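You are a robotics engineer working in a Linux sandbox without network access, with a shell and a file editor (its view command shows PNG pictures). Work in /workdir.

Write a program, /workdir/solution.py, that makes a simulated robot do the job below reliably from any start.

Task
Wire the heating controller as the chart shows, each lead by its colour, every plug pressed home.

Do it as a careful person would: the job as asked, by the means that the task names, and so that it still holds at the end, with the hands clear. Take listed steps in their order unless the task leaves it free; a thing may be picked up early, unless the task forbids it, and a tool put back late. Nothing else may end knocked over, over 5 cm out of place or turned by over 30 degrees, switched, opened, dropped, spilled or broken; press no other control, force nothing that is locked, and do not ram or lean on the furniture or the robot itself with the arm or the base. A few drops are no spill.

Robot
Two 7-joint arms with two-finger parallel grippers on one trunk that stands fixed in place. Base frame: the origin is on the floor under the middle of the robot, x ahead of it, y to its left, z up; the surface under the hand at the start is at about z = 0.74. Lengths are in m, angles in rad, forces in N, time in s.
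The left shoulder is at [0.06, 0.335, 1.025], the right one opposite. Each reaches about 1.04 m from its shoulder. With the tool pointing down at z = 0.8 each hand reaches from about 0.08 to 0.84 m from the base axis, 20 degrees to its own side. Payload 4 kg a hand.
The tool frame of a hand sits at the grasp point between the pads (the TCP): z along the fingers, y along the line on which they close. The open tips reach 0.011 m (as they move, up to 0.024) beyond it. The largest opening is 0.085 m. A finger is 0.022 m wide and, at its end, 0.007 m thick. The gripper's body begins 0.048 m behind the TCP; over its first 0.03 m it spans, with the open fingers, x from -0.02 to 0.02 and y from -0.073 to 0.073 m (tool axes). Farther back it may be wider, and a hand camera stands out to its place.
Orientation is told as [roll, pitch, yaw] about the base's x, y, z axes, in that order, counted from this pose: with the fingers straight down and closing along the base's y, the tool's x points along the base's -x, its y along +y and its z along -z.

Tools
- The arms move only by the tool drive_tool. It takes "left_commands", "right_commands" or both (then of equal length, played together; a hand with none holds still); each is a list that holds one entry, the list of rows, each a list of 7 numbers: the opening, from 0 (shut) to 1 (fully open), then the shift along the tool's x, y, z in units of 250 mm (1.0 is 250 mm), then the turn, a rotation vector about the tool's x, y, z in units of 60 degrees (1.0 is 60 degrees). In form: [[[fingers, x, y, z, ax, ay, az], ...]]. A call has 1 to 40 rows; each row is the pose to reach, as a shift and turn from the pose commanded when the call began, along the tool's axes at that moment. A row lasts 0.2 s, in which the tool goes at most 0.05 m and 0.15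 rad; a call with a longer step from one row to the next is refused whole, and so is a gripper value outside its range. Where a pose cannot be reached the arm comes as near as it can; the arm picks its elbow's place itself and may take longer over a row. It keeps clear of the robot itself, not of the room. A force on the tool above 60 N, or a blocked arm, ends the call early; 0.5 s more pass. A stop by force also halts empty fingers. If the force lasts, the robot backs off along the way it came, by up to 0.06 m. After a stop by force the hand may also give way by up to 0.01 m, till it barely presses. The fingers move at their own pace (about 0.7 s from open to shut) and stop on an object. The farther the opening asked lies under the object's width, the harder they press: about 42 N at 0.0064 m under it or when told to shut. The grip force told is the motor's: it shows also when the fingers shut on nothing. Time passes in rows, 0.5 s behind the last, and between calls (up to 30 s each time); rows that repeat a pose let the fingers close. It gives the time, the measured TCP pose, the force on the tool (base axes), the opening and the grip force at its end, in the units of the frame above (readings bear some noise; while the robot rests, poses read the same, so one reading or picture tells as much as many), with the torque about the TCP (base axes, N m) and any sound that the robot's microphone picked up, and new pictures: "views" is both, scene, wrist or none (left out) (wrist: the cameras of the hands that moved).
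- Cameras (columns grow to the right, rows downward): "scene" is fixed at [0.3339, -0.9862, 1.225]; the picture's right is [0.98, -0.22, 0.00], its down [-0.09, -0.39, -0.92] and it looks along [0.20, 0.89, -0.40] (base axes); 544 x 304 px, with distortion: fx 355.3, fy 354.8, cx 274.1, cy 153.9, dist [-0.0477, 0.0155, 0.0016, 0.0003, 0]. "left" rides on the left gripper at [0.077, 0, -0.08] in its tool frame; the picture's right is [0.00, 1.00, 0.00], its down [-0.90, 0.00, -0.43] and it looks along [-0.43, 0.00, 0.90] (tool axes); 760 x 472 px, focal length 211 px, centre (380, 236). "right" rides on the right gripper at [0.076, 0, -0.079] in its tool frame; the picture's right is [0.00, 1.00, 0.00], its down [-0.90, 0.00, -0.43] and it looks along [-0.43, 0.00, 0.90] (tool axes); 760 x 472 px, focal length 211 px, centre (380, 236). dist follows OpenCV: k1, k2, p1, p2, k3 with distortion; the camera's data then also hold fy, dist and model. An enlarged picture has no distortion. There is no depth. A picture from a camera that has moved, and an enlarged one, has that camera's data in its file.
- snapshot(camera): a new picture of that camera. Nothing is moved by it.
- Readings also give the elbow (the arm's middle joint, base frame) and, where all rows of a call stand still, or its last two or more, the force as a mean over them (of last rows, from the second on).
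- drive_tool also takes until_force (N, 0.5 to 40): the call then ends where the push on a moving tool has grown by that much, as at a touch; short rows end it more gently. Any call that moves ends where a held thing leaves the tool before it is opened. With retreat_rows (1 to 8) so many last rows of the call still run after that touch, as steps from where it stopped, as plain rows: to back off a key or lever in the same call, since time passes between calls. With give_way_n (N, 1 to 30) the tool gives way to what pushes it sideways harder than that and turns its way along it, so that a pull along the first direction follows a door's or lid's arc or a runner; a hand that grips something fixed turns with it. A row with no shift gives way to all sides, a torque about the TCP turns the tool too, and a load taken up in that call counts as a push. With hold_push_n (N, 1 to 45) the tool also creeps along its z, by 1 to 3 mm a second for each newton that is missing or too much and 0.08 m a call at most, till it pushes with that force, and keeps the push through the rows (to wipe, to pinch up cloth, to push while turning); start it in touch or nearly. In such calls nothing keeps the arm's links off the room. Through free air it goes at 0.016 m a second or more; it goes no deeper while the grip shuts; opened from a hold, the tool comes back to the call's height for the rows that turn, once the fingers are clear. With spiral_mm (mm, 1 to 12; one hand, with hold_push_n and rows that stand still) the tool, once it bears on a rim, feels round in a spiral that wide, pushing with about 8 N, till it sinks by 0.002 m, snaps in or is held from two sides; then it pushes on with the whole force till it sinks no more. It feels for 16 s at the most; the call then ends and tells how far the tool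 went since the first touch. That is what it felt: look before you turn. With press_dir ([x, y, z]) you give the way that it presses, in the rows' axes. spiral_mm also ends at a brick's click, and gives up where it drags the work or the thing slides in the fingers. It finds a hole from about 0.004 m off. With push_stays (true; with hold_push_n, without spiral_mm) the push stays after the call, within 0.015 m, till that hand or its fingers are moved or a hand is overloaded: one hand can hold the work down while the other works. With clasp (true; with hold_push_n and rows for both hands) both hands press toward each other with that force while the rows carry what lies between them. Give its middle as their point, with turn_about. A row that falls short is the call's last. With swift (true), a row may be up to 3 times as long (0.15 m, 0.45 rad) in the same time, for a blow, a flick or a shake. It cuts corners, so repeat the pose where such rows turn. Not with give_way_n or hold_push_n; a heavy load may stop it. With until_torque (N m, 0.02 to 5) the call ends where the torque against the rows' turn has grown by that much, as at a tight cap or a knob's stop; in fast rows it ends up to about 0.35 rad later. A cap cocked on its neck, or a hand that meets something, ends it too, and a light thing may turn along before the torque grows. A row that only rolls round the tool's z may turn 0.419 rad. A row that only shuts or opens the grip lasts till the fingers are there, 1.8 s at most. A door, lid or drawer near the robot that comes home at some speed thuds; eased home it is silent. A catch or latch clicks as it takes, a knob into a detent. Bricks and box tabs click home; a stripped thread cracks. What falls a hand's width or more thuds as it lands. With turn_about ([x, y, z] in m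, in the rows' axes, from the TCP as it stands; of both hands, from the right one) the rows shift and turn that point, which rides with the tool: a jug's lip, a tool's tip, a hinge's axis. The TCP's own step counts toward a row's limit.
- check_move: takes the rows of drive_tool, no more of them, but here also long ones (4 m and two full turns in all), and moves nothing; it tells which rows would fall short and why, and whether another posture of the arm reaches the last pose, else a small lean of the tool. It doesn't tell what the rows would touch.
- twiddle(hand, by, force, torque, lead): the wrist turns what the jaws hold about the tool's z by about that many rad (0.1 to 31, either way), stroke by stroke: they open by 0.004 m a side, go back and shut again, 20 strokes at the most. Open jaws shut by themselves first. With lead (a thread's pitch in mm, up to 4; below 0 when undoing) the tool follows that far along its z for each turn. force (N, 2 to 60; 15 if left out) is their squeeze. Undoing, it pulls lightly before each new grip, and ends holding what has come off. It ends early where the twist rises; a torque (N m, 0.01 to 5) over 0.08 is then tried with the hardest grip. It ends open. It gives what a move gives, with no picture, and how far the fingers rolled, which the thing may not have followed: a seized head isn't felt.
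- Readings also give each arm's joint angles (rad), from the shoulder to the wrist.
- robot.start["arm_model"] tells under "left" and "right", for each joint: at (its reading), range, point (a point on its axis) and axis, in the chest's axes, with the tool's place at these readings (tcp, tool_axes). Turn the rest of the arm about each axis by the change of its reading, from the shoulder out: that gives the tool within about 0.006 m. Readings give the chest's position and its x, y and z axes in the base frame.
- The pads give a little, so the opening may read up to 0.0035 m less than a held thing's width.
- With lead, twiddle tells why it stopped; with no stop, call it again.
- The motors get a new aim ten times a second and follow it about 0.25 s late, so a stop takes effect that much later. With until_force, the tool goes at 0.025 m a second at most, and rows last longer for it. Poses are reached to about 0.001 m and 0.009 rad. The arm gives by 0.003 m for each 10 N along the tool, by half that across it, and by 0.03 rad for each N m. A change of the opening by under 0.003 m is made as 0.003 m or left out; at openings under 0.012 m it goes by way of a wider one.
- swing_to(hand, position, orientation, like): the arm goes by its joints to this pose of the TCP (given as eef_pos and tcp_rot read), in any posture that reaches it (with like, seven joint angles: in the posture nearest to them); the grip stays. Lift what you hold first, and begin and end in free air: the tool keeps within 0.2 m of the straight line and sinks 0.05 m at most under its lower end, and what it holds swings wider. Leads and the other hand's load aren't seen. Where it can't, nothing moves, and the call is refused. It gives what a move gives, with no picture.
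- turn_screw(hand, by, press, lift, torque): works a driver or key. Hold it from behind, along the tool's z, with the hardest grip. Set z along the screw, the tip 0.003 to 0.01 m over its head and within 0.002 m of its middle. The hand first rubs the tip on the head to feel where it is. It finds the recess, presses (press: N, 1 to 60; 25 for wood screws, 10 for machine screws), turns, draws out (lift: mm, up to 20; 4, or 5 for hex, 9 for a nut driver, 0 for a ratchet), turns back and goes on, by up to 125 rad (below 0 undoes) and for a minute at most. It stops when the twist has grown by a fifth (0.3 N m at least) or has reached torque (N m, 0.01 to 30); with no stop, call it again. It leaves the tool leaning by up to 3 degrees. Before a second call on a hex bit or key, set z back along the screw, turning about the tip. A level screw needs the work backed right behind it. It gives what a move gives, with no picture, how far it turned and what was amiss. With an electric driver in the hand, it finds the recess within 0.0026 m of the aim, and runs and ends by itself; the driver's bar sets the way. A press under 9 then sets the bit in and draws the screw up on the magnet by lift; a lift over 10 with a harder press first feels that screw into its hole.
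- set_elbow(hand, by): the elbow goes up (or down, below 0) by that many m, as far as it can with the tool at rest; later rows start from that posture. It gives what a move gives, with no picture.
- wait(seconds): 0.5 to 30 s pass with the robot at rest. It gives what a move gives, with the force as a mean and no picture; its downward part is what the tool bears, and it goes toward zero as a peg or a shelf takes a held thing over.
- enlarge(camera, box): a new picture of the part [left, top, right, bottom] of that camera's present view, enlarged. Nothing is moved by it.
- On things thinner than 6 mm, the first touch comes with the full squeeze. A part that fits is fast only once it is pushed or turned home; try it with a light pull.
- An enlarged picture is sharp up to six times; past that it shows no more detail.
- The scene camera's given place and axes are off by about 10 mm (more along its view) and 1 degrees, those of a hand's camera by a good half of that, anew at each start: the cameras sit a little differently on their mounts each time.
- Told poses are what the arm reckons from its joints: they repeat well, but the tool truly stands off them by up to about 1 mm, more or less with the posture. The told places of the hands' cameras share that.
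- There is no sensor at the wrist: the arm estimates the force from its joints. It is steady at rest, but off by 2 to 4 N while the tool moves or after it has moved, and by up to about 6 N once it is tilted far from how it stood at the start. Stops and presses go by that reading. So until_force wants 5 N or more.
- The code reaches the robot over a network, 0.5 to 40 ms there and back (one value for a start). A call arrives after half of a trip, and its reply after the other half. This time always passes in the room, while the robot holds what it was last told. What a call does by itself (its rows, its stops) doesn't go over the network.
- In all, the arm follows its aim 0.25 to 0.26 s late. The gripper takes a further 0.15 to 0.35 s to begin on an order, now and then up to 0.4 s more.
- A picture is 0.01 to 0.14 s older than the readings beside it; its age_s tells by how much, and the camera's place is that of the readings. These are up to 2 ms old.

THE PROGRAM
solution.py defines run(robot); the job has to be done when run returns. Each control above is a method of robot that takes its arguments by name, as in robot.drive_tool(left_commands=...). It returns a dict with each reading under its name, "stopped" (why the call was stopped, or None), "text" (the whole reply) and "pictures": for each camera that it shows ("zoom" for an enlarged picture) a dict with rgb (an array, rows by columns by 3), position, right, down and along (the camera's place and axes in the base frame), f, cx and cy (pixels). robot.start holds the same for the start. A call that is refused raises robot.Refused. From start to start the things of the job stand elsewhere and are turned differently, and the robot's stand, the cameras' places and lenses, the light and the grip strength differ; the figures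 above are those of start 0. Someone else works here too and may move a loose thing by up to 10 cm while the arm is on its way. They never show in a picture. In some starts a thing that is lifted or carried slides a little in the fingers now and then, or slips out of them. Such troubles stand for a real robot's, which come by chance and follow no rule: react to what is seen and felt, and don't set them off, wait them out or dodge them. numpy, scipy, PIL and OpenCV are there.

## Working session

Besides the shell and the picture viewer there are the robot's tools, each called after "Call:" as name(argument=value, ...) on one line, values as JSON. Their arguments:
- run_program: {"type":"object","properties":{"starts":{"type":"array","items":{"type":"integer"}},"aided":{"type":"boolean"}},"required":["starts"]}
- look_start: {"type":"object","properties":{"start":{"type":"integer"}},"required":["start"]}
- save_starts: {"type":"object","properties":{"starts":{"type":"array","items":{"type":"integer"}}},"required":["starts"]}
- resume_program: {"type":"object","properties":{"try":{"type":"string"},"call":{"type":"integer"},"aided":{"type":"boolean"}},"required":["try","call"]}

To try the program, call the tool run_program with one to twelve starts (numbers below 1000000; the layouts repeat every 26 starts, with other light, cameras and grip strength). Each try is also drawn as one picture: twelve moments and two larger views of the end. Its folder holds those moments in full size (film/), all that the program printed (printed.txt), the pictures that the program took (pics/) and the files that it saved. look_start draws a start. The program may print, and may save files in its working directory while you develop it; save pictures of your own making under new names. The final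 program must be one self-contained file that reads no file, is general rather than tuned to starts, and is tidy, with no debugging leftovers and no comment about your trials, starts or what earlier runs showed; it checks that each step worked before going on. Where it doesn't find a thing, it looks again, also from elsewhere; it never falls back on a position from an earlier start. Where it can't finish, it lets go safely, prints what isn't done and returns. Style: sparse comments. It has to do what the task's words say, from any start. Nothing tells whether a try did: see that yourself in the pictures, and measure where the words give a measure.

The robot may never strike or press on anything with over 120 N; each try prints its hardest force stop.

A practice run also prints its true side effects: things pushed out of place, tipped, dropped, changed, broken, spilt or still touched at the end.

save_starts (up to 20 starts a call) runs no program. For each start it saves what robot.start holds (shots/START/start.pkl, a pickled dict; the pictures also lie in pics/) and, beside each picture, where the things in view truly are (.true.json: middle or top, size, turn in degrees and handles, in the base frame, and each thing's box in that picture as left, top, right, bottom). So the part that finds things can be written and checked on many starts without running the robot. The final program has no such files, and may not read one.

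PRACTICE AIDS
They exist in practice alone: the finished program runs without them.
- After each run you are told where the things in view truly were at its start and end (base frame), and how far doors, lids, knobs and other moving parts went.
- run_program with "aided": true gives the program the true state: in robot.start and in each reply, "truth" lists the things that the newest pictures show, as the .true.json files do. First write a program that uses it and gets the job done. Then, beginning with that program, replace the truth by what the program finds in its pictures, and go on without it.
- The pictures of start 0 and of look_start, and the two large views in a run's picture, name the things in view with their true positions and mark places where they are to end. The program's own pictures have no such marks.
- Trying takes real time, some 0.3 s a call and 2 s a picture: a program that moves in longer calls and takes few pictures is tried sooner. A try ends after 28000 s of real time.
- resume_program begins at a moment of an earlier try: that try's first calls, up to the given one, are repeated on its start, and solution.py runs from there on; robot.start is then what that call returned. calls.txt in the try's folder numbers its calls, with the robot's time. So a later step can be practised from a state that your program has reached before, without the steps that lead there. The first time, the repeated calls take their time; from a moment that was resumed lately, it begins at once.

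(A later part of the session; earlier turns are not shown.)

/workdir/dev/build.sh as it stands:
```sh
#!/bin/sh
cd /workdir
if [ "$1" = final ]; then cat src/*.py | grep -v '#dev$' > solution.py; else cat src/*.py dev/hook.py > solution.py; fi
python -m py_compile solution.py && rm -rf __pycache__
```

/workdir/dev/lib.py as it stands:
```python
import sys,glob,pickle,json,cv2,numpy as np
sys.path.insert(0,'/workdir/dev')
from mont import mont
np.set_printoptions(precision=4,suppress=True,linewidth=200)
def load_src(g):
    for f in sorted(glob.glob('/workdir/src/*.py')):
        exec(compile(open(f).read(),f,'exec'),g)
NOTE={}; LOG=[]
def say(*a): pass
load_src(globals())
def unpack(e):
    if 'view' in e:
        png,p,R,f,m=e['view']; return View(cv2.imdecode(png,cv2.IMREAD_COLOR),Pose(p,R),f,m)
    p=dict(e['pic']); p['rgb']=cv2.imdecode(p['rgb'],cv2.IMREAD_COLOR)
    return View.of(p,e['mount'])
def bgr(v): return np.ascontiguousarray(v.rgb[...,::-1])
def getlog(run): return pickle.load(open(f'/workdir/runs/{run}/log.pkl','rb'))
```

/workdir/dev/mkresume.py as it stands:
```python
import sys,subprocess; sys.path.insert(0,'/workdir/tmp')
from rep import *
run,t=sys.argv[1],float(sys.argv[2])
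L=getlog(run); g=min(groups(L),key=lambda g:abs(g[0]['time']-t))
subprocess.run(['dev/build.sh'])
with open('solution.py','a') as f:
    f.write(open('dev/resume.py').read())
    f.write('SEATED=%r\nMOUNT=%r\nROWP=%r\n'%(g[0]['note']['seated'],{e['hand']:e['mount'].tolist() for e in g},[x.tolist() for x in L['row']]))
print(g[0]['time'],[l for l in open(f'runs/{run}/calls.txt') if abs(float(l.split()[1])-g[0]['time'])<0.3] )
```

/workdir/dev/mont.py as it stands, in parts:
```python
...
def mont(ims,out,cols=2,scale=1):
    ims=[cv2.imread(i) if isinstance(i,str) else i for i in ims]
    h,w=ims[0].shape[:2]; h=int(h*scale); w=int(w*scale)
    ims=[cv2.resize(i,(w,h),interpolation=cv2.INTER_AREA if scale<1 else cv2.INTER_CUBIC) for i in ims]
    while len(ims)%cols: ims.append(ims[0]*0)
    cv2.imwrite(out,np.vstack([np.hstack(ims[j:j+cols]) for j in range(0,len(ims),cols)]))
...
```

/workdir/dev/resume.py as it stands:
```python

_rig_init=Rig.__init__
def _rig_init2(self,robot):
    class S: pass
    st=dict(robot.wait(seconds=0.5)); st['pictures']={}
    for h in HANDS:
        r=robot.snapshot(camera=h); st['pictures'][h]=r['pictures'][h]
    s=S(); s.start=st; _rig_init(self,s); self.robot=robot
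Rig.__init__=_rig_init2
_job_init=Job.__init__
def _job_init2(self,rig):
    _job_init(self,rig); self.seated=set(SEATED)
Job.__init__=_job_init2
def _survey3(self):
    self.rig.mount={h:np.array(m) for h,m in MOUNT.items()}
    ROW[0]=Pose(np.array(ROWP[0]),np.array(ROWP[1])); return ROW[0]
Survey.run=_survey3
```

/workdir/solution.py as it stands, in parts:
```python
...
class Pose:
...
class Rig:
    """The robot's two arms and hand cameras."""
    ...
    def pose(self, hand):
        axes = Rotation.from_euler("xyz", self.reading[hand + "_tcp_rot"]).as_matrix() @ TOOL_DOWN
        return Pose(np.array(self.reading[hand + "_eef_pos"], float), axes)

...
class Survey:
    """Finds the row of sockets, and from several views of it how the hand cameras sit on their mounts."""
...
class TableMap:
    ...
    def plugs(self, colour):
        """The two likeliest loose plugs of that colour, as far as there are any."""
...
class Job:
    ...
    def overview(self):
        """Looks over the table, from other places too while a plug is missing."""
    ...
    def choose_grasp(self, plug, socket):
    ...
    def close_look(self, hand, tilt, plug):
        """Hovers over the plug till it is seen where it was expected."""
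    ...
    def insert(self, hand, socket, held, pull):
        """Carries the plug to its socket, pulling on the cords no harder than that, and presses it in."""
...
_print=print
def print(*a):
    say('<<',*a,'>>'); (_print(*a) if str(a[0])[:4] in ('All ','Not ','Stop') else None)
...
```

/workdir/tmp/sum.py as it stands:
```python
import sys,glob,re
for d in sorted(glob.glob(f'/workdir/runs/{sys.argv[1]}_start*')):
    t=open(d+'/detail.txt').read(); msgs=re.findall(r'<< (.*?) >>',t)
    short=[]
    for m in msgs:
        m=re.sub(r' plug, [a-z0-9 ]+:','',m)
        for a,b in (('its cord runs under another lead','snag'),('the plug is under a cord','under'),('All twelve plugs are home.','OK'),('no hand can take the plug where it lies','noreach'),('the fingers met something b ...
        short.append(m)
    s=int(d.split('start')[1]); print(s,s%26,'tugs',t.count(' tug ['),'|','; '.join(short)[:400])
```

Call:
run_program(starts=[2004,2006,2010,2013,2014,2015,2016,2017,2018,2019,2020,2021], aided=true)

```text
start 2004: the program ran to its end; ended at 571 s after 357 calls; force stops 0; side effects: none; picture: runs/025_start2004/film.png
truly, at the start (base frame, m): red lead middle [0.473, 0.248, 0.743]; red lead plug middle [0.609, 0.267, 0.747], turned -99.0 degrees; red lead plug middle [0.596, 0.188, 0.747], turned -99.0 degrees; blue lead middle [0.402, 0.459, 0.743]; blue lead plug middle [0.529, 0.409, 0.747], turned -128.0 degrees; blue lead plug middle [0.48, 0.346, 0.747], turned -128.0 degrees; yellow lead middle [0.474, 0.059, 0.743]; yellow lead plug middle [0.603, 0.104, 0.747], turned -88.0 degrees; yellow lead plug middle [0.606, 0.024, 0.747], turned -88.0 degrees; green lead middle [0.471, -0.184, 0.743]; green lead plug middle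 [0.608, -0.178, 0.747], turned -105.0 degrees; green lead plug middle [0.588, -0.256, 0.747], turned -105.0 degrees; white lead middle [0.4, -0.056, 0.743]; white lead plug middle [0.533, -0.02, 0.747], turned -92.0 degrees; white lead plug middle [0.53, -0.1, 0.747], turned -92.0 degrees; black lead middle [0.495, -0.421, 0.743]
truly, at the end (base frame, m): red lead middle [0.555, 0.24, 0.755]; red lead plug middle [0.661, 0.395, 0.774], turned -90.0 degrees; red lead plug middle [0.661, 0.085, 0.774], turned -91.0 degrees; blue lead middle [0.547, 0.154, 0.756]; blue lead plug middle [0.661, 0.29, 0.774], turned -90.0 degrees; blue lead plug middle [0.661, 0.017, 0.774], turned -90.0 degrees; yellow lead middle [0.543, 0.073, 0.756]; yellow lead plug middle [0.661, 0.185, 0.774], turned -90.0 degrees; yellow lead plug middle [0.661, -0.051, 0.774], turned -90.0 degrees; green lead middle [0.541, -0.067, 0.755]; green lead plug middle [0.661, 0.051, 0.774], turned -89.0 degrees; green lead plug middle [0.661, -0.185, 0.774], turned -91.0 degrees; white lead middle [0.548, -0.15, 0.756]; white lead plug middle [0.661, -0.017, 0.774], turned -90.0 degrees; white lead plug middle [0.661, -0.29, 0.774], turned -90.0 degrees; black lead middle [0.555, -0.24, 0.756]
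All twelve plugs are home.

start 2006: the program ran to its end; ended at 920 s after 584 calls; force stops 0; side effects: none; picture: runs/025_start2006/film.png
truly, at the start (base frame, m): red lead middle [0.471, 0.121, 0.744]; red lead plug middle [0.606, 0.101, 0.747], turned -116.0 degrees; red lead plug middle [0.57, 0.024, 0.749], turned -119.0 degrees; blue lead middle [0.528, 0.12, 0.745]; blue lead plug middle [0.616, 0.226, 0.747], turned -57.0 degrees; blue lead plug middle [0.659, 0.158, 0.747], turned -60.0 degrees; yellow lead middle [0.546, 0.007, 0.744]; yellow lead plug middle [0.682, 0.023, 0.747], turned -100.0 degrees; yellow lead plug middle [0.668, -0.056, 0.747], turned -100.0 degrees; green lead middle [0.448, -0.362, 0.744]; green lead plug middle [0.572, -0.329, 0.747], turned -95.0 degrees; green lead plug middle [0.585, -0.409, 0.747], turned -96.0 degrees; white lead middle [0.482, -0.261, 0.744]; white lead plug middle [0.606, -0.189, 0.747], turned -76.0 degrees; white lead plug middle [0.611, -0.268, 0.747], turned -73.0 degrees; black lead middle [0.47, -0.511, 0.743]
truly, at the end (base frame, m): red lead middle [0.607, 0.077, 0.757]; red lead plug middle [0.711, 0.245, 0.774], turned -89.0 degrees; red lead plug middle [0.711, -0.065, 0.774], turned -90.0 degrees; blue lead middle [0.611, -0.017, 0.759]; blue lead plug middle [0.711, 0.139, 0.774], turned -89.0 degrees; blue lead plug middle [0.71, -0.133, 0.775], turned -90.0 degrees; yellow lead middle [0.595, -0.065, 0.757]; yellow lead plug middle [0.71, 0.034, 0.774], turned -88.0 degrees; yellow lead plug middle [0.711, -0.201, 0.774], turned -91.0 degrees; green lead middle [0.596, -0.236, 0.753]; green lead plug middle [0.711, -0.1, 0.774], turned -89.0 degrees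; green lead plug middle [0.711, -0.335, 0.774], turned -89.0 degrees; white lead middle [0.599, -0.291, 0.756]; white lead plug middle [0.711, -0.167, 0.774], turned -90.0 degrees; white lead plug middle [0.71, -0.44, 0.774], turned -92.0 degrees; black lead middle [0.605, -0.39, 0.757]
All twelve plugs are home.

start 2010: the program ran to its end; ended at 559 s after 365 calls; force stops 0; side effects: none; picture: runs/025_start2010/film.png
truly, at the start (base frame, m): red lead middle [0.448, 0.202, 0.745]; red lead plug middle [0.588, 0.251, 0.747], turned -84.0 degrees; red lead plug middle [0.569, 0.166, 0.747], turned -81.0 degrees; blue lead middle [0.532, 0.27, 0.743]; blue lead plug middle [0.672, 0.297, 0.747], turned -95.0 degrees; blue lead plug middle [0.653, 0.217, 0.747], turned -91.0 degrees; yellow lead middle [0.457, 0.111, 0.744]; yellow lead plug middle [0.58, 0.114, 0.748], turned -109.0 degrees; yellow lead plug middle [0.587, 0.039, 0.747], turned -107.0 degrees; green lead middle [0.512, -0.244, 0.743]; green lead plug middle [0.646, -0.212, 0.747], turned -93.0 degrees; green lead plug middle [0.641, -0.292, 0.747], turned -93.0 degrees; white lead middle [0.503, -0.075, 0.743]; white lead plug middle [0.64, -0.081, 0.747], turned -109.0 degrees; white lead plug middle [0.613, -0.157, 0.747], turned -109.0 degrees; black lead middle [0.511, -0.396, 0.743]
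truly, at the end (base frame, m): red lead middle [0.605, 0.24, 0.756]; red lead plug middle [0.711, 0.395, 0.774], turned -90.0 degrees; red lead plug middle [0.711, 0.085, 0.774], turned -90.0 degrees; blue lead middle [0.597, 0.153, 0.756]; blue lead plug middle [0.711, 0.29, 0.774], turned -90.0 degrees; blue lead plug middle [0.711, 0.017, 0.774], turned -90.0 degrees; yellow lead middle [0.591, 0.067, 0.754]; yellow lead plug middle [0.711, 0.185, 0.774], turned -90.0 degrees; yellow lead plug middle [0.711, -0.051, 0.774], turned -90.0 degrees; green lead middle [0.592, -0.067, 0.756]; green lead plug middle [0.711, 0.051, 0.774], turned -90.0 degrees; green lead plug middle [0.711, -0.185, 0.774], turned -90.0 degrees; white lead middle [0.597, -0.152, 0.755]; white lead plug middle [0.71, -0.017, 0.774], turned -89.0 degrees; white lead plug middle [0.711, -0.29, 0.774], turned -90.0 degrees; black lead middle [0.605, -0.239, 0.759]
All twelve plugs are home.

start 2013: the program ran to its end; ended at 538 s after 342 calls; force stops 0; side effects: none; picture: runs/025_start2013/film.png
truly, at the start (base frame, m): red lead middle [0.513, 0.126, 0.743]; red lead plug middle [0.647, 0.155, 0.747], turned -95.0 degrees; red lead plug middle [0.64, 0.076, 0.747], turned -95.0 degrees; blue lead middle [0.508, 0.28, 0.743]; blue lead plug middle [0.593, 0.387, 0.747], turned -55.0 degrees; blue lead plug middle [0.639, 0.322, 0.747], turned -55.0 degrees; yellow lead middle [0.495, 0.089, 0.744]; yellow lead plug middle [0.629, 0.12, 0.747], turned -94.0 degrees; yellow lead plug middle [0.623, 0.04, 0.747], turned -95.0 degrees; green lead middle [0.459, -0.253, 0.745]; green lead plug middle [0.566, -0.166, 0.747], turned -70.0 degrees; green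 lead plug middle [0.595, -0.241, 0.748], turned -66.0 degrees; white lead middle [0.508, -0.153, 0.743]; white lead plug middle [0.626, -0.078, 0.747], turned -74.0 degrees; white lead plug middle [0.642, -0.157, 0.747], turned -70.0 degrees; black lead middle [0.536, -0.35, 0.744]
truly, at the end (base frame, m): red lead middle [0.606, 0.24, 0.755]; red lead plug middle [0.711, 0.395, 0.774], turned -90.0 degrees; red lead plug middle [0.711, 0.085, 0.774], turned -90.0 degrees; blue lead middle [0.597, 0.154, 0.757]; blue lead plug middle [0.711, 0.29, 0.774], turned -90.0 degrees; blue lead plug middle [0.711, 0.017, 0.774], turned -90.0 degrees; yellow lead middle [0.591, 0.068, 0.754]; yellow lead plug middle [0.711, 0.185, 0.774], turned -90.0 degrees; yellow lead plug middle [0.711, -0.051, 0.774], turned -91.0 degrees; green lead middle [0.596, -0.065, 0.755]; green lead plug middle [0.711, 0.051, 0.774], turned -89.0 degrees; green lead plug middle [0.71, -0.184, 0.774], turned -93.0 degrees; white lead middle [0.597, -0.15, 0.756]; white lead plug middle [0.711, -0.017, 0.774], turned -90.0 degrees; white lead plug middle [0.711, -0.29, 0.774], turned -90.0 degrees; black lead middle [0.624, -0.231, 0.76]
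All twelve plugs are home.

start 2014: the program ran to its end; ended at 713 s after 473 calls; force stops 0; side effects: none; picture: runs/025_start2014/film.png
truly, at the start (base frame, m): red lead middle [0.538, 0.131, 0.743]; red lead plug middle [0.65, 0.198, 0.747], turned -69.0 degrees; red lead plug middle [0.68, 0.124, 0.747], turned -69.0 degrees; blue lead middle [0.541, 0.3, 0.743]; blue lead plug middle [0.644, 0.39, 0.747], turned -66.0 degrees; blue lead plug middle [0.677, 0.317, 0.747], turned -66.0 degrees; yellow lead middle [0.49, -0.017, 0.744]; yellow lead plug middle [0.58, 0.086, 0.747], turned -57.0 degrees; yellow lead plug middle [0.623, 0.019, 0.747], turned -58.0 degrees; green lead middle [0.461, -0.215, 0.743]; green lead plug middle [0.595, -0.244, 0.747], turned -119.0 degrees; green lead plug middle [0.556, -0.314, 0.747], turned -119.0 degrees; white lead middle [0.502, -0.069, 0.744]; white lead plug middle [0.639, -0.054, 0.748], turned -101.0 degrees; white lead plug middle [0.622, -0.133, 0.747], turned -99.0 degrees; black lead middle [0.51, -0.364, 0.743]
truly, at the end (base frame, m): red lead middle [0.631, 0.184, 0.764]; red lead plug middle [0.711, 0.345, 0.774], turned 90.0 degrees; red lead plug middle [0.711, 0.035, 0.774], turned -90.0 degrees; blue lead middle [0.607, 0.125, 0.755]; blue lead plug middle [0.711, 0.24, 0.774], turned -90.0 degrees; blue lead plug middle [0.711, -0.033, 0.774], turned -90.0 degrees; yellow lead middle [0.603, -0.016, 0.758]; yellow lead plug middle [0.711, 0.134, 0.774], turned -89.0 degrees; yellow lead plug middle [0.711, -0.101, 0.774], turned -90.0 degrees; green lead middle [0.591, -0.122, 0.756]; green lead plug middle [0.711, 0.001, 0.774], turned -90.0 degrees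; green lead plug middle [0.71, -0.235, 0.774], turned -90.0 degrees; white lead middle [0.601, -0.197, 0.755]; white lead plug middle [0.711, -0.067, 0.774], turned -90.0 degrees; white lead plug middle [0.711, -0.34, 0.774], turned -91.0 degrees; black lead middle [0.605, -0.289, 0.757]
All twelve plugs are home.

start 2015: the program ran to its end; ended at 594 s after 376 calls; force stops 0; side effects: none; picture: runs/025_start2015/film.png
truly, at the start (base frame, m): red lead middle [0.33, 0.14, 0.743]; red lead plug middle [0.456, 0.193, 0.747], turned -84.0 degrees; red lead plug middle [0.464, 0.114, 0.747], turned -84.0 degrees; blue lead middle [0.407, 0.266, 0.743]; blue lead plug middle [0.509, 0.357, 0.747], turned -65.0 degrees; blue lead plug middle [0.543, 0.285, 0.747], turned -65.0 degrees; yellow lead middle [0.434, 0.074, 0.743]; yellow lead plug middle [0.557, 0.147, 0.747], turned -106.0 degrees; yellow lead plug middle [0.535, 0.071, 0.747], turned -106.0 degrees; green lead middle [0.287, -0.121, 0.741]; green lead plug middle [0.423, -0.136, 0.747], turned -113.0 degrees; green lead plug middle [0.392, -0.209, 0.748], turned -113.0 degrees; white lead middle [0.402, -0.174, 0.743]; white lead plug middle [0.511, -0.092, 0.747], turned -70.0 degrees; white lead plug middle [0.539, -0.167, 0.747], turned -70.0 degrees; black lead middle [0.356, -0.433, 0.743]
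truly, at the end (base frame, m): red lead middle [0.506, 0.192, 0.755]; red lead plug middle [0.611, 0.345, 0.774], turned -90.0 degrees; red lead plug middle [0.611, 0.035, 0.774], turned -90.0 degrees; blue lead middle [0.499, 0.09, 0.758]; blue lead plug middle [0.611, 0.24, 0.774], turned -89.0 degrees; blue lead plug middle [0.611, -0.033, 0.774], turned -90.0 degrees; yellow lead middle [0.506, 0.032, 0.762]; yellow lead plug middle [0.61, 0.134, 0.774], turned -89.0 degrees; yellow lead plug middle [0.611, -0.101, 0.774], turned -90.0 degrees; green lead middle [0.491, -0.117, 0.755]; green lead plug middle [0.611, 0.001, 0.774], turned -90.0 degrees; green lead plug middle [0.611, -0.235, 0.774], turned -90.0 degrees; white lead middle [0.497, -0.203, 0.754]; white lead plug middle [0.611, -0.067, 0.774], turned -90.0 degrees; white lead plug middle [0.61, -0.34, 0.774], turned -90.0 degrees; black lead middle [0.505, -0.29, 0.757]
All twelve plugs are home.

start 2016: the program ran to its end; ended at 523 s after 325 calls; force stops 0; side effects: none; picture: runs/025_start2016/film.png
truly, at the start (base frame, m): red lead middle [0.499, 0.143, 0.743]; red lead plug middle [0.633, 0.172, 0.747], turned -95.0 degrees; red lead plug middle [0.627, 0.092, 0.747], turned -95.0 degrees; blue lead middle [0.38, 0.3, 0.743]; blue lead plug middle [0.516, 0.316, 0.747], turned -100.0 degrees; blue lead plug middle [0.502, 0.237, 0.747], turned -100.0 degrees; yellow lead middle [0.404, 0.0, 0.743]; yellow lead plug middle [0.541, 0.005, 0.747], turned -105.0 degrees; yellow lead plug middle [0.521, -0.072, 0.747], turned -105.0 degrees; green lead middle [0.391, -0.337, 0.743]; green lead plug middle [0.522, -0.298, 0.747], turned -90.0 degrees;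 green lead plug middle [0.522, -0.378, 0.747], turned -90.0 degrees; white lead middle [0.48, -0.141, 0.743]; white lead plug middle [0.601, -0.062, 0.747], turned -87.0 degrees; white lead plug middle [0.606, -0.142, 0.747], turned -87.0 degrees; black lead middle [0.448, -0.494, 0.743]
truly, at the end (base frame, m): red lead middle [0.555, 0.138, 0.755]; red lead plug middle [0.661, 0.295, 0.774], turned -89.0 degrees; red lead plug middle [0.661, -0.015, 0.774], turned -90.0 degrees; blue lead middle [0.547, 0.053, 0.758]; blue lead plug middle [0.661, 0.19, 0.774], turned -90.0 degrees; blue lead plug middle [0.661, -0.083, 0.775], turned -90.0 degrees; yellow lead middle [0.541, -0.032, 0.755]; yellow lead plug middle [0.661, 0.085, 0.774], turned -90.0 degrees; yellow lead plug middle [0.661, -0.151, 0.774], turned -90.0 degrees; green lead middle [0.544, -0.162, 0.755]; green lead plug middle [0.661, -0.049, 0.774], turned -90.0 degrees; green lead plug middle [0.661, -0.285, 0.774], turned -90.0 degrees; white lead middle [0.549, -0.265, 0.755]; white lead plug middle [0.661, -0.117, 0.774], turned -90.0 degrees; white lead plug middle [0.661, -0.39, 0.774], turned -91.0 degrees; black lead middle [0.555, -0.339, 0.758]
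All twelve plugs are home.

start 2017: the program ran to its end; ended at 590 s after 380 calls; force stops 0; side effects: none; picture: runs/025_start2017/film.png
truly, at the start (base frame, m): red lead middle [0.423, 0.215, 0.743]; red lead plug middle [0.539, 0.288, 0.747], turned -75.0 degrees; red lead plug middle [0.56, 0.21, 0.747], turned -75.0 degrees; blue lead middle [0.509, 0.486, 0.743]; blue lead plug middle [0.647, 0.482, 0.747], turned -109.0 degrees; blue lead plug middle [0.621, 0.406, 0.747], turned -109.0 degrees; yellow lead middle [0.533, 0.195, 0.743]; yellow lead plug middle [0.661, 0.244, 0.747], turned -86.0 degrees; yellow lead plug middle [0.666, 0.164, 0.747], turned -86.0 degrees; green lead middle [0.548, -0.237, 0.743]; green lead plug middle [0.632, -0.128, 0.747], turned -61.0 degrees; green lead plug middle [0.671, -0.199, 0.747], turned -61.0 degrees; white lead middle [0.471, 0.053, 0.743]; white lead plug middle [0.606, 0.031, 0.747], turned -116.0 degrees; white lead plug middle [0.571, -0.041, 0.747], turned -116.0 degrees; black lead middle [0.467, -0.271, 0.743]
truly, at the end (base frame, m): red lead middle [0.605, 0.289, 0.756]; red lead plug middle [0.711, 0.445, 0.774], turned -90.0 degrees; red lead plug middle [0.711, 0.135, 0.774], turned -90.0 degrees; blue lead middle [0.6, 0.193, 0.757]; blue lead plug middle [0.711, 0.34, 0.774], turned -90.0 degrees; blue lead plug middle [0.711, 0.067, 0.774], turned -90.0 degrees; yellow lead middle [0.594, 0.109, 0.755]; yellow lead plug middle [0.711, 0.235, 0.774], turned -90.0 degrees; yellow lead plug middle [0.711, -0.001, 0.774], turned -90.0 degrees; green lead middle [0.594, -0.029, 0.754]; green lead plug middle [0.711, 0.101, 0.774], turned -90.0 degrees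; green lead plug middle [0.711, -0.135, 0.774], turned -90.0 degrees; white lead middle [0.598, -0.101, 0.757]; white lead plug middle [0.711, 0.033, 0.774], turned -90.0 degrees; white lead plug middle [0.711, -0.24, 0.774], turned -90.0 degrees; black lead middle [0.605, -0.19, 0.756]
All twelve plugs are home.

start 2018: the program ran to its end; ended at 629 s after 405 calls; force stops 0; side effects: none; picture: runs/025_start2018/film.png
truly, at the start (base frame, m): red lead middle [0.369, 0.166, 0.743]; red lead plug middle [0.503, 0.195, 0.747], turned -95.0 degrees; red lead plug middle [0.497, 0.116, 0.747], turned -95.0 degrees; blue lead middle [0.364, 0.309, 0.743]; blue lead plug middle [0.501, 0.31, 0.747], turned -106.0 degrees; blue lead plug middle [0.478, 0.234, 0.747], turned -106.0 degrees; yellow lead middle [0.413, -0.053, 0.743]; yellow lead plug middle [0.547, -0.022, 0.747], turned -94.0 degrees; yellow lead plug middle [0.542, -0.101, 0.747], turned -94.0 degrees; green lead middle [0.427, -0.266, 0.744]; green lead plug middle [0.565, -0.258, 0.747], turned -99.0 degrees; green lead plug middle [0.543, -0.336, 0.747], turned -101.0 degrees; white lead middle [0.422, -0.251, 0.743]; white lead plug middle [0.545, -0.22, 0.747], turned -94.0 degrees; white lead plug middle [0.56, -0.299, 0.747], turned -99.0 degrees; black lead middle [0.36, -0.372, 0.743]
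truly, at the end (base frame, m): red lead middle [0.505, 0.141, 0.757]; red lead plug middle [0.611, 0.295, 0.774], turned -90.0 degrees; red lead plug middle [0.611, -0.015, 0.774], turned -91.0 degrees; blue lead middle [0.497, 0.058, 0.756]; blue lead plug middle [0.611, 0.189, 0.774], turned -88.0 degrees; blue lead plug middle [0.611, -0.083, 0.774], turned -90.0 degrees; yellow lead middle [0.491, -0.035, 0.753]; yellow lead plug middle [0.611, 0.085, 0.774], turned -90.0 degrees; yellow lead plug middle [0.611, -0.151, 0.774], turned -90.0 degrees; green lead middle [0.491, -0.169, 0.755]; green lead plug middle [0.611, -0.049, 0.774], turned -90.0 degrees; green lead plug middle [0.611, -0.285, 0.774], turned -90.0 degrees; white lead middle [0.498, -0.257, 0.756]; white lead plug middle [0.611, -0.117, 0.774], turned -90.0 degrees; white lead plug middle [0.611, -0.39, 0.774], turned -90.0 degrees; black lead middle [0.505, -0.34, 0.755]
All twelve plugs are home.

start 2019: the program ran to its end; ended at 539 s after 336 calls; force stops 0; side effects: none; picture: runs/025_start2019/film.png
truly, at the start (base frame, m): red lead middle [0.394, 0.204, 0.743]; red lead plug middle [0.505, 0.283, 0.747], turned -72.0 degrees; red lead plug middle [0.531, 0.207, 0.747], turned -75.0 degrees; blue lead middle [0.473, 0.437, 0.743]; blue lead plug middle [0.61, 0.44, 0.747], turned -106.0 degrees; blue lead plug middle [0.588, 0.363, 0.747], turned -106.0 degrees; yellow lead middle [0.501, 0.205, 0.744]; yellow lead plug middle [0.633, 0.243, 0.747], turned -91.0 degrees; yellow lead plug middle [0.632, 0.163, 0.747], turned -91.0 degrees; green lead middle [0.458, -0.178, 0.743]; green lead plug middle [0.584, -0.124, 0.747], turned -84.0 degrees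; green lead plug middle [0.593, -0.203, 0.747], turned -84.0 degrees; white lead middle [0.477, 0.099, 0.743]; white lead plug middle [0.616, 0.114, 0.747], turned -101.0 degrees; white lead plug middle [0.596, 0.036, 0.747], turned -104.0 degrees; black lead middle [0.332, -0.346, 0.741]
truly, at the end (base frame, m): red lead middle [0.559, 0.297, 0.755]; red lead plug middle [0.661, 0.445, 0.774], turned -90.0 degrees; red lead plug middle [0.661, 0.135, 0.774], turned -90.0 degrees; blue lead middle [0.547, 0.204, 0.756]; blue lead plug middle [0.661, 0.34, 0.774], turned -90.0 degrees; blue lead plug middle [0.661, 0.067, 0.774], turned -91.0 degrees; yellow lead middle [0.541, 0.118, 0.755]; yellow lead plug middle [0.661, 0.235, 0.774], turned -90.0 degrees; yellow lead plug middle [0.661, -0.001, 0.774], turned -90.0 degrees; green lead middle [0.543, -0.016, 0.756]; green lead plug middle [0.661, 0.101, 0.774], turned -90.0 degrees; green lead plug middle [0.661, -0.135, 0.774], turned -90.0 degrees; white lead middle [0.547, -0.101, 0.755]; white lead plug middle [0.661, 0.033, 0.774], turned -90.0 degrees; white lead plug middle [0.661, -0.24, 0.774], turned -91.0 degrees; black lead middle [0.555, -0.19, 0.757]
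All twelve plugs are home.

start 2020: the program ran to its end; ended at 449 s after 291 calls; force stops 0; side effects: none; picture: runs/025_start2020/film.png
truly, at the start (base frame, m): red lead middle [0.41, 0.072, 0.743]; red lead plug middle [0.54, 0.116, 0.747], turned -89.0 degrees; red lead plug middle [0.542, 0.036, 0.747], turned -89.0 degrees; blue lead middle [0.346, 0.288, 0.743]; blue lead plug middle [0.482, 0.275, 0.747], turned -112.0 degrees; blue lead plug middle [0.452, 0.201, 0.747], turned -112.0 degrees; yellow lead middle [0.376, -0.177, 0.744]; yellow lead plug middle [0.511, -0.148, 0.747], turned -95.0 degrees; yellow lead plug middle [0.504, -0.228, 0.747], turned -95.0 degrees; green lead middle [0.413, -0.391, 0.743]; green lead plug middle [0.534, -0.32, 0.747], turned -74.0 degrees; green lead plug middle [0.547, -0.399, 0.747], turned -78.0 degrees; white lead middle [0.449, -0.213, 0.743]; white lead plug middle [0.581, -0.177, 0.747], turned -91.0 degrees; white lead plug middle [0.58, -0.257, 0.747], turned -91.0 degrees; black lead middle [0.351, -0.516, 0.743]
truly, at the end (base frame, m): red lead middle [0.506, 0.089, 0.755]; red lead plug middle [0.611, 0.245, 0.774], turned -90.0 degrees; red lead plug middle [0.611, -0.065, 0.774], turned -90.0 degrees; blue lead middle [0.497, 0.003, 0.757]; blue lead plug middle [0.611, 0.14, 0.774], turned -90.0 degrees; blue lead plug middle [0.611, -0.133, 0.774], turned -89.0 degrees; yellow lead middle [0.491, -0.085, 0.754]; yellow lead plug middle [0.611, 0.035, 0.774], turned -89.0 degrees; yellow lead plug middle [0.61, -0.201, 0.774], turned -89.0 degrees; green lead middle [0.491, -0.221, 0.755]; green lead plug middle [0.611, -0.099, 0.774], turned -89.0 degrees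; green lead plug middle [0.611, -0.335, 0.774], turned -90.0 degrees; white lead middle [0.498, -0.3, 0.754]; white lead plug middle [0.611, -0.167, 0.774], turned -90.0 degrees; white lead plug middle [0.611, -0.44, 0.774], turned -90.0 degrees; black lead middle [0.505, -0.39, 0.757]
All twelve plugs are home.

start 2021: the program ran to its end; ended at 515 s after 332 calls; force stops 0; side effects: none; picture: runs/025_start2021/film.png
truly, at the start (base frame, m): red lead middle [0.443, 0.08, 0.743]; red lead plug middle [0.537, 0.18, 0.747], turned -61.0 degrees; red lead plug middle [0.576, 0.11, 0.748], turned -61.0 degrees; blue lead middle [0.515, 0.264, 0.743]; blue lead plug middle [0.653, 0.258, 0.747], turned -109.0 degrees; blue lead plug middle [0.626, 0.182, 0.747], turned -109.0 degrees; yellow lead middle [0.511, 0.044, 0.744]; yellow lead plug middle [0.647, 0.067, 0.747], turned -98.0 degrees; yellow lead plug middle [0.636, -0.012, 0.747], turned -98.0 degrees; green lead middle [0.443, -0.206, 0.744]; green lead plug middle [0.563, -0.131, 0.747], turned -74.0 degrees; green lead plug middle [0.576, -0.21, 0.747], turned -72.0 degrees; white lead middle [0.516, -0.13, 0.743]; white lead plug middle [0.67, -0.122, 0.747], turned -104.0 degrees; white lead plug middle [0.615, -0.192, 0.747], turned -88.0 degrees; black lead middle [0.41, -0.325, 0.743]
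truly, at the end (base frame, m): red lead middle [0.606, 0.187, 0.757]; red lead plug middle [0.711, 0.345, 0.774], turned -89.0 degrees; red lead plug middle [0.711, 0.035, 0.774], turned -90.0 degrees; blue lead middle [0.597, 0.104, 0.757]; blue lead plug middle [0.711, 0.24, 0.774], turned -90.0 degrees; blue lead plug middle [0.711, -0.033, 0.774], turned -90.0 degrees; yellow lead middle [0.592, 0.024, 0.754]; yellow lead plug middle [0.711, 0.135, 0.774], turned -90.0 degrees; yellow lead plug middle [0.711, -0.101, 0.774], turned -91.0 degrees; green lead middle [0.591, -0.122, 0.755]; green lead plug middle [0.711, 0.001, 0.774], turned -90.0 degrees; green lead plug middle [0.711, -0.235, 0.774], turned -90.0 degrees; white lead middle [0.597, -0.203, 0.755]; white lead plug middle [0.711, -0.067, 0.774], turned -89.0 degrees; white lead plug middle [0.711, -0.34, 0.774], turned -91.0 degrees; black lead middle [0.605, -0.29, 0.756]
All twelve plugs are home.
```

```bash
cd /workdir && python tmp/sum.py 025 && dev/build.sh final && cp solution.py tmp/solution_025.py && rm -rf tmp/src_025 && cp -r src tmp/src_025; grep -h 'tug \[' runs/025_start2006/detail.txt runs/025_start2014/detail.txt | sed 's/<< [a-z]* plug, [a-z0-9 ]*: /<< /' | cut -c1-200
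```

```text
2004 2 tugs 4 | yellow under; white under; black noreach; white snag; OK
2006 4 tugs 10 | white snag; blue noreach; blue under; blue the plug does not go into its socket; blue noreach; blue the cord is not where it was seen; blue noreach; blue the cord is not where it was seen; blue noreach; blue noreach; blue snag; tug stopped [6. 5. 1.] [-0.051  0.009  0.032]; heard ['pop']; again {'hall valve': 0.0, 'heating pump': 0.0, 'port 1': 3.0}; blue snag; blue under; OK
2010 8 tugs 5 | green under; red snag; green snag; red snag; green snag; OK
2013 11 tugs 3 | blue snag; black noreach; white under; OK
2014 12 tugs 8 | green snag; green the fingers did not shut on the cord alone; yellow snag; red snag; red snag; green snag; green snag; red unseen; red noreach; OK
2015 13 tugs 5 | yellow under; tug stopped [ 2.  2. -1.] [-0.019  0.016  0.03 ]; yellow under; yellow under; red snag; red snag; OK
2016 14 tugs 1 | green snag; blue askew; OK
2017 15 tugs 5 | yellow the hand did not get to its place; white snag; yellow the hand did not get to its place; blue met plug; yellow snag; yellow snag; OK
2018 16 tugs 6 | red under; white snag; green snag; red snag; tug stopped [ 5. -2.  1.] [-0.022  0.014  0.031]; red snag; red snag; again {'port 3': 1.1}; OK
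2019 17 tugs 3 | green snag; red snag; green snag; OK
2020 18 tugs 0 | OK
2021 19 tugs 3 | red snag; red snag; red snag; OK
143 port 4 (1.1/6.9) {'green': 8} << its cord runs under another lead >> tug [-0.089  0.003] [-0.116 -0.031] w3.2 
430 port 3 (3.7/3.7) << no hand can take the plug where it lies >> tug [-0.075 -0.001] [-0.058 -0.016] w2.4 
453 port 3 (3.7/3.7) l 15 << the plug is under a cord >> tug [-0.045 -0.001] [-0.057 -0.057] w2.0 
612 port 3 (2.8/2.8) << no hand can take the plug where it lies >> tug [-0.047  0.003] [ 0.01  -0.039] << blue plug, port 3: the cord is not where it was seen >> 
621 port 3 (2.8/2.8) << no hand can take the plug where it lies >> tug [-0.073  0.018] [-0.069 -0.04 ] << blue plug, port 3: the cord is not where it was seen >> 
631 port 3 (2.8/2.8) << no hand can take the plug where it lies >> tug [-0.089  0.079] [ 0.03  -0.052] w3.2 
654 port 3 (3.0/3.0) << no hand can take the plug where it lies >> tug [-0.058  0.075] [-0.106 -0.106] w2.4 
682 port 3 (4.2/4.2) {'red': 56} << its cord runs under another lead >> tug [-0.119 -0.034] [-0.15  0.  ] w3.2 << tug stopped [6. 5. 1.] [-0.051  0.009  0.032] >> << heard ['pop'] >> 
814 port 3 (3.1/3.1) {'red': -20} << its cord runs under another lead >> tug [-0.043  0.004] [-0.028 -0.028] w2.4 
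836 port 3 (2.4/2.4) r 15 << the plug is under a cord >> tug [-0.092  0.02 ] [-0.106  0.106] w2.4 
197 port 2 (1.8/5.1) {'white': 71} << its cord runs under another lead >> tug [-0.115 -0.029] [-0.13  -0.075] w0.0 << green plug, port 2: the fingers did not shut on the cord alone >> 
243 tank se (1.2/6.0) {'red': 9} << its cord runs under another lead >> tug [-0.073  0.002] [-0.071 -0.071] w3.2 
340 heating (1.8/4.5) {'blue': 84} << its cord runs under another lead >> tug [-0.154  0.022] [-0.039 -0.145] w2.8 
367 heating (1.0/3.7) {'blue': 33} << its cord runs under another lead >> tug [-0.082 -0.008] [-0.145  0.039] w2.1 
454 port 2 (3.4/4.1) {'white': 79} << its cord runs under another lead >> tug [-0.128 -0.062] [0.   0.12] w2.8 
490 port 2 (2.1/2.9) {'white': 27, 'yellow': 98} << its cord runs under another lead >> tug [-0.14  -0.042] [-0.071 -0.071] w3.2 
571 heating (0.0/0.4) << the plug is not to be seen >> tug [-0.151  0.003] [ 0.145 -0.039] w2.8 
634 heating (0.0/0.0) << no hand can take the plug where it lies >> tug [-0.04   0.003] [ 0.042 -0.042] w2.4 
```

```bash
cd /workdir && sed 's/<< [a-z]* plug, [a-z0-9 ]*: /<< /' runs/025_start2006/detail.txt | sed -n '9,17p' | cut -c1-330; grep -h -B1 -A1 'did not get' runs/025_start2017/detail.txt | cut -c1-200; python dev/ov.py 025_start2006 8,9,10,11,12,14,15,19 0.45 -0.15
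```

```text
273 port 5 (0.3/5.5) r 15 a0 c2 w14.8 [-0.9 -0.2 0 0.53] 4.5/10N -0.9/20N snap 
307 port 1 (0.3/4.4) r 15 a0 c2 w14.8 [0.4 0.1 -1 0.53] 4.8/10N -0.2/22N snap 
340 hall va (0.1/4.0) l 15 a0 c2 w14.8 [1.0 0.4 0 0.54] 6.2/10N 1.2/24N snap 
371 heating (1.2/5.1) l 15 a0 c5 w14.8 [0.1 0.1 -0 0.58] 5.5/9N 0.7/22N snap 
403 tank se (0.1/3.2) l 25 a-3 c2 w15.2 [-0.0 -0.2 0 0.48] 5.0/8N 0.4/19N snap 
430 port 3 (3.7/3.7) << no hand can take the plug where it lies >> tug [-0.075 -0.001] [-0.058 -0.016] w2.4 
453 port 3 (3.7/3.7) l 15 << the plug is under a cord >> tug [-0.045 -0.001] [-0.057 -0.057] w2.0 
483 port 3 (3.1/3.1) r 15 a0 c5 w14.8 [-3.8 -0.0 -10 0.27] 4.7/9N 4.2/27N 4.5/24N 3.7/26N - [-4.0 -0.0 -10 0.26] 4.4/8N 4.0/27N 4.4/27N 3.5/25N - [-3.5 -0.0 -10 0.27] 4.4/10N 4.2/28N 4.3/27N 3.5/26N - [-3.9 -0.1 -9 0.27] 3.8/9N 3.5/29N 3.9/27N 2.3/29N - [0.0 0.2 -26 0.26] 4.4/7N 4.0/28N 4.2/27N 3.5/26N - [0.2 0.2 -26 0.26] 4.5/8
612 port 3 (2.8/2.8) << no hand can take the plug where it lies >> tug [-0.047  0.003] [ 0.01  -0.039] << blue plug, port 3: the cord is not where it was seen >> 
60 port 1 (0.2/4.3) l 15 a0 c5 w15.1 [0.8 0.1 1 0.58] 5.4/14N 1.1/31N snap 
93 port 5 (1.0/3.8) r 15 << yellow plug, port 5: the hand did not get to its place >> 
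102 hall va (0.1/3.8) l 15 a0 c2 w14.8 [-1.3 -0.3 1 0.56] 4.6/10N -0.7/23N snap 
--
264 room th (1.3/5.1) {'green': 19} << white plug, room thermostat: its cord runs under another lead >> tug [-0.082  0.006] [-0.097  0.026] w3.2 
289 port 5 (1.0/3.8) r 15 << yellow plug, port 5: the hand did not get to its place >> tug [-0.039 -0.002] [-0.039  0.01 ] w2.7 
317 tank se (0.0/3.0) l 15 a0 c2 w14.8 [0.1 0.2 0 0.50] 5.0/13N 0.8/28N snap 
```

View /workdir/tmp/a.png

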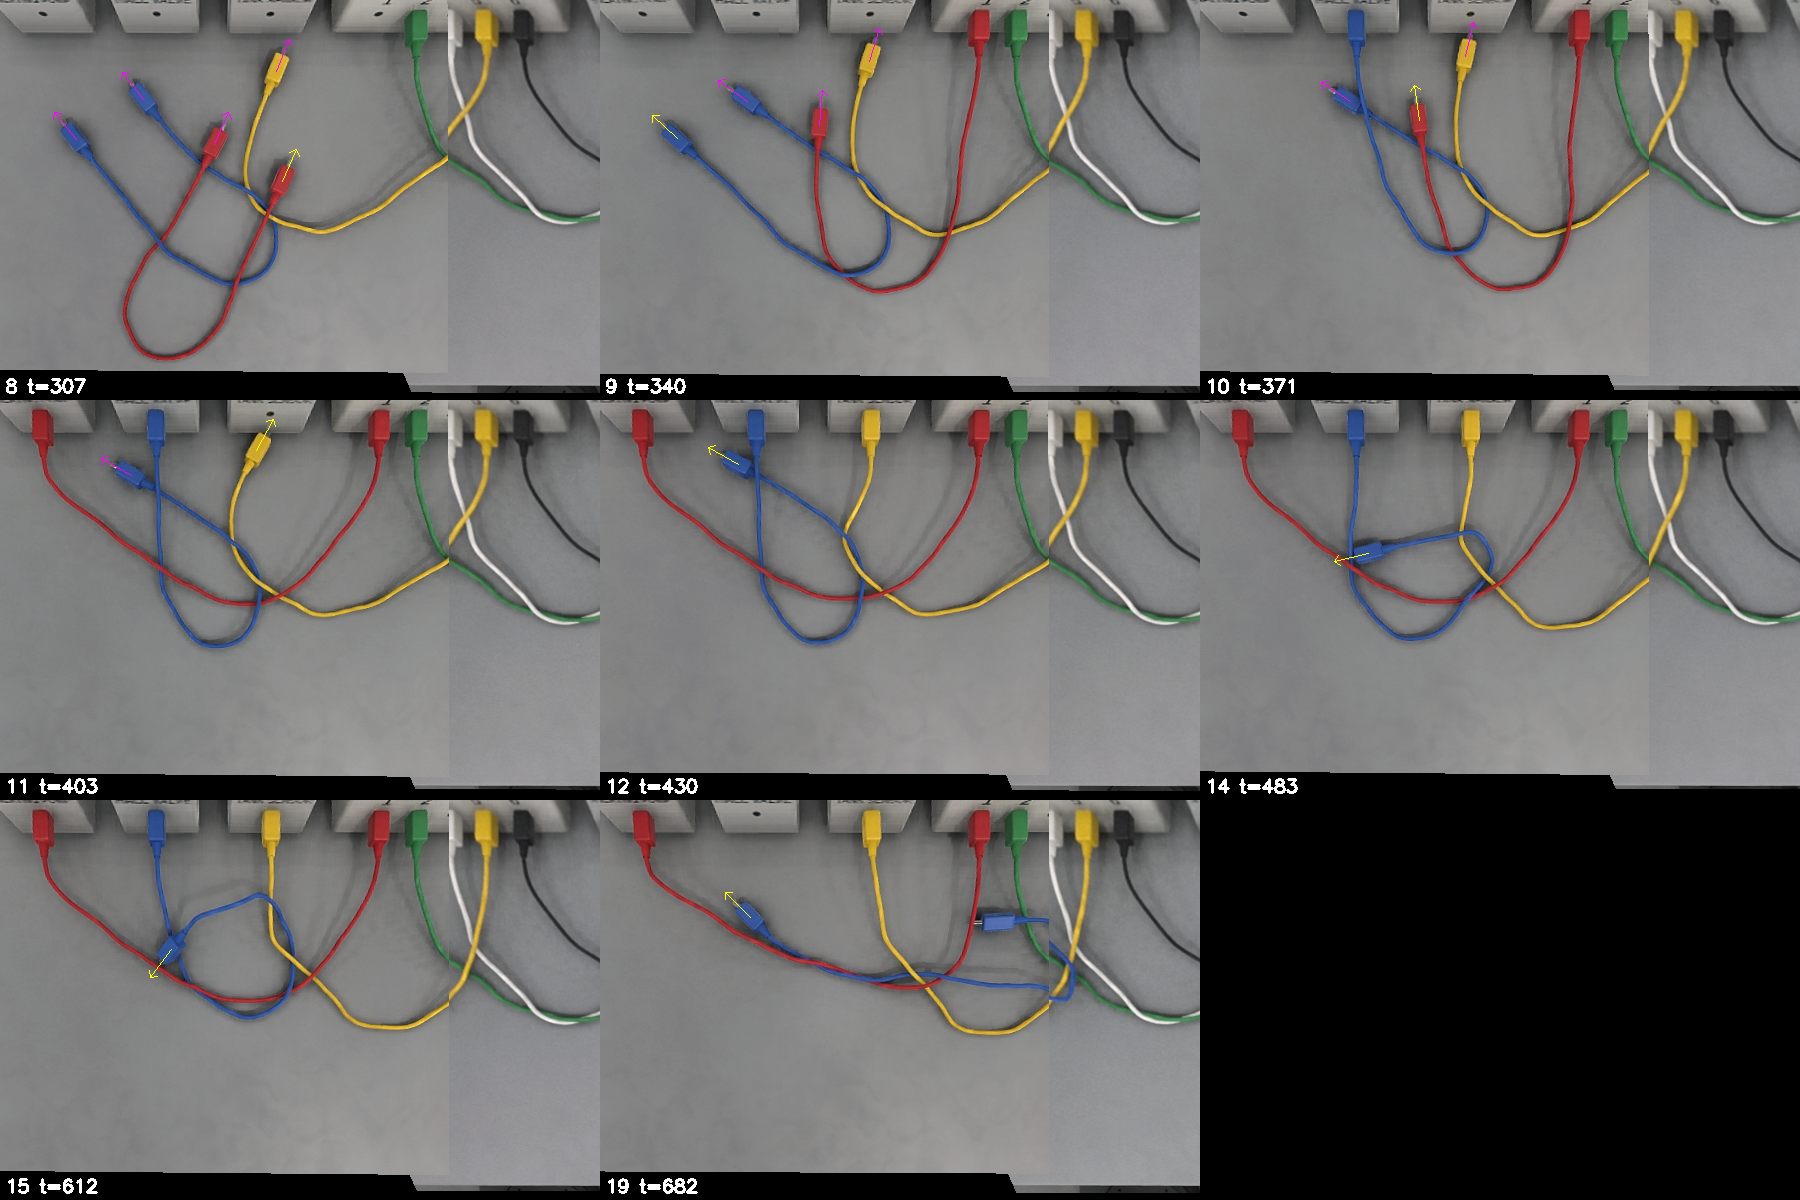

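```bash
cd /workdir && python - <<'E'
import sys; sys.path.insert(0,'/workdir/tmp')
from rep import *
L=getlog('025_start2006')
es=[e for e in L['log'] if 483<e['time']<612 and e['by'] in('check_hold','close_look')]
ims=[cv2.resize(bgr(unpack(e)),(570,354)) for e in (es[0],es[1],es[-1])]
mont(ims,'tmp/a.png',3)
L=getlog('025_start2017'); row=Pose(*L['row'])
for n,s in L['scenes'].items():
    if s['socket']=='port 5': p,R,q=s['plugs']['port 5']; print(p,np.degrees(Pose(p,R).yaw))
E
python dev/mkresume.py 025_start2017 93 && cat >> solution.py <<'E'

_drive=Rig.drive
def _drive2(self,paths,**kw):
    r=_drive(self,paths,**kw)
    _print(r,{h:(p[-1].p.round(3),self.pose(h).p.round(3),self.reading[h+'_joint angles']) for h,p in paths.items()}, [l for l in self.reading['text'].split('\n') if ':' not in l[:25]][:3])
    return r
def _exp(self):
    self.row=Survey(self.rig).run(); scene=self.overview(); Rig.drive=_drive2
    hand,tilt=self.choose_grasp(scene.plugs['port 5'],'port 5')
    try: self.close_look(hand,tilt,scene.plugs['port 5'])
    finally: Rig.drive=_drive
Job.run=_exp
E
```

```text
[0.6649 0.1621 0.7475] 1.7572769220742726
[0.6656 0.162  0.7475] 1.487794776177622
[0.6375 0.1794 0.7475] 25.76860930510869
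[0.6319 0.1304 0.7475] -36.70003924814547
[0.5332 0.2285 0.7475] -35.943370129189795
93.4 ['62 93.4 s drive_tool\n', '63 93.4 s enlarge\n']
```

View /workdir/tmp/a.png

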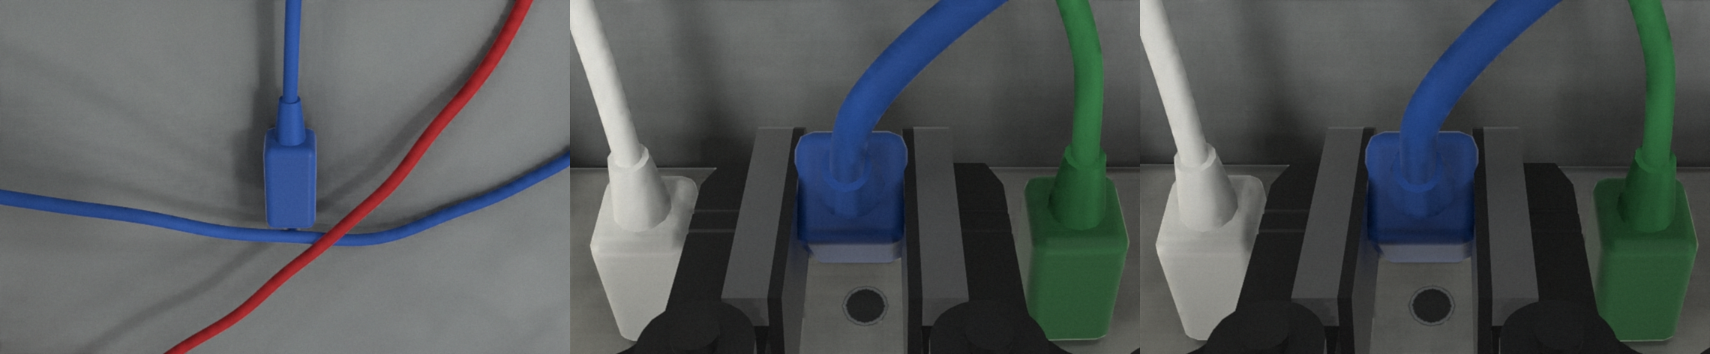

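Call:
resume_program(try="025_start2017", call=62, aided=true)

```text
start 2017: the program ran to its end; ended at 100 s after 10 calls; force stops 0; side effects: none; picture: runs/026_start2017/film.png
truly, at the start (base frame, m): red lead middle [0.423, 0.215, 0.743]; red lead plug middle [0.539, 0.288, 0.747], turned -75.0 degrees; red lead plug middle [0.56, 0.21, 0.747], turned -75.0 degrees; blue lead middle [0.509, 0.486, 0.743]; blue lead plug middle [0.647, 0.482, 0.747], turned -109.0 degrees; blue lead plug middle [0.621, 0.406, 0.747], turned -109.0 degrees; yellow lead middle [0.533, 0.195, 0.743]; yellow lead plug middle [0.661, 0.244, 0.747], turned -86.0 degrees; yellow lead plug middle [0.666, 0.164, 0.747], turned -86.0 degrees; green lead middle [0.548, -0.237, 0.743]; green lead plug middle [0.632, -0.128, 0.747], turned -61.0 degrees; green lead plug middle [0.671, -0.199, 0.747], turned -61.0 degrees; white lead middle [0.471, 0.053, 0.743]; white lead plug middle [0.606, 0.031, 0.747], turned -116.0 degrees; white lead plug middle [0.571, -0.041, 0.747], turned -116.0 degrees; black lead middle [0.467, -0.271, 0.743]
truly, at the end (base frame, m): red lead middle [0.519, 0.161, 0.751]; red lead plug middle [0.54, 0.289, 0.747], turned -61.0 degrees; red lead plug middle [0.711, 0.135, 0.774], turned -90.0 degrees; blue lead middle [0.509, 0.486, 0.743]; blue lead plug middle [0.647, 0.482, 0.747], turned -109.0 degrees; blue lead plug middle [0.621, 0.406, 0.747], turned -109.0 degrees; yellow lead middle [0.533, 0.195, 0.743]; yellow lead plug middle [0.661, 0.244, 0.747], turned -86.0 degrees; yellow lead plug middle [0.666, 0.164, 0.747], turned -86.0 degrees; green lead middle [0.548, -0.237, 0.743]; green lead plug middle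 [0.632, -0.128, 0.747], turned -61.0 degrees; green lead plug middle [0.671, -0.199, 0.747], turned -61.0 degrees; white lead middle [0.537, 0.058, 0.749]; white lead plug middle [0.711, 0.033, 0.774], turned -90.0 degrees; white lead plug middle [0.571, -0.041, 0.747], turned -114.0 degrees; black lead middle [0.467, -0.271, 0.743]
None {'right': (array([0.659, 0.162, 0.867]), array([0.655, 0.156, 0.932]), [0.747, 1.281, -0.456, 0.033, -2.52, -1.63, -0.695]), 'left': (array([0.42, 0.52, 1.  ]), array([0.42, 0.52, 1.  ]), [0.426, 0.766, 1.67, 1.707, -0.761, 1.546, -1.831])} ['right hand out of reach, approached as far as the arm can: row 11 (row 11: joint 4 at its end (1 is at the shoulder); short by 0.007 m and 0.0 rad)', "left joints allow a turn about the tool's z of: [5.585, -1.571]", "right joints allow a turn about the tool's z of: [2.269, -3.665]"]
Stopped: the hand did not get to its place
Not done: red plug to heating pump, blue plug to hall valve, yellow plug to tank sensor, green plug to port 2, blue plug to port 3, yellow plug to port 5, black plug to port 6, green plug to study valve, white plug to room thermostat, black plug to outdoor sensor
```

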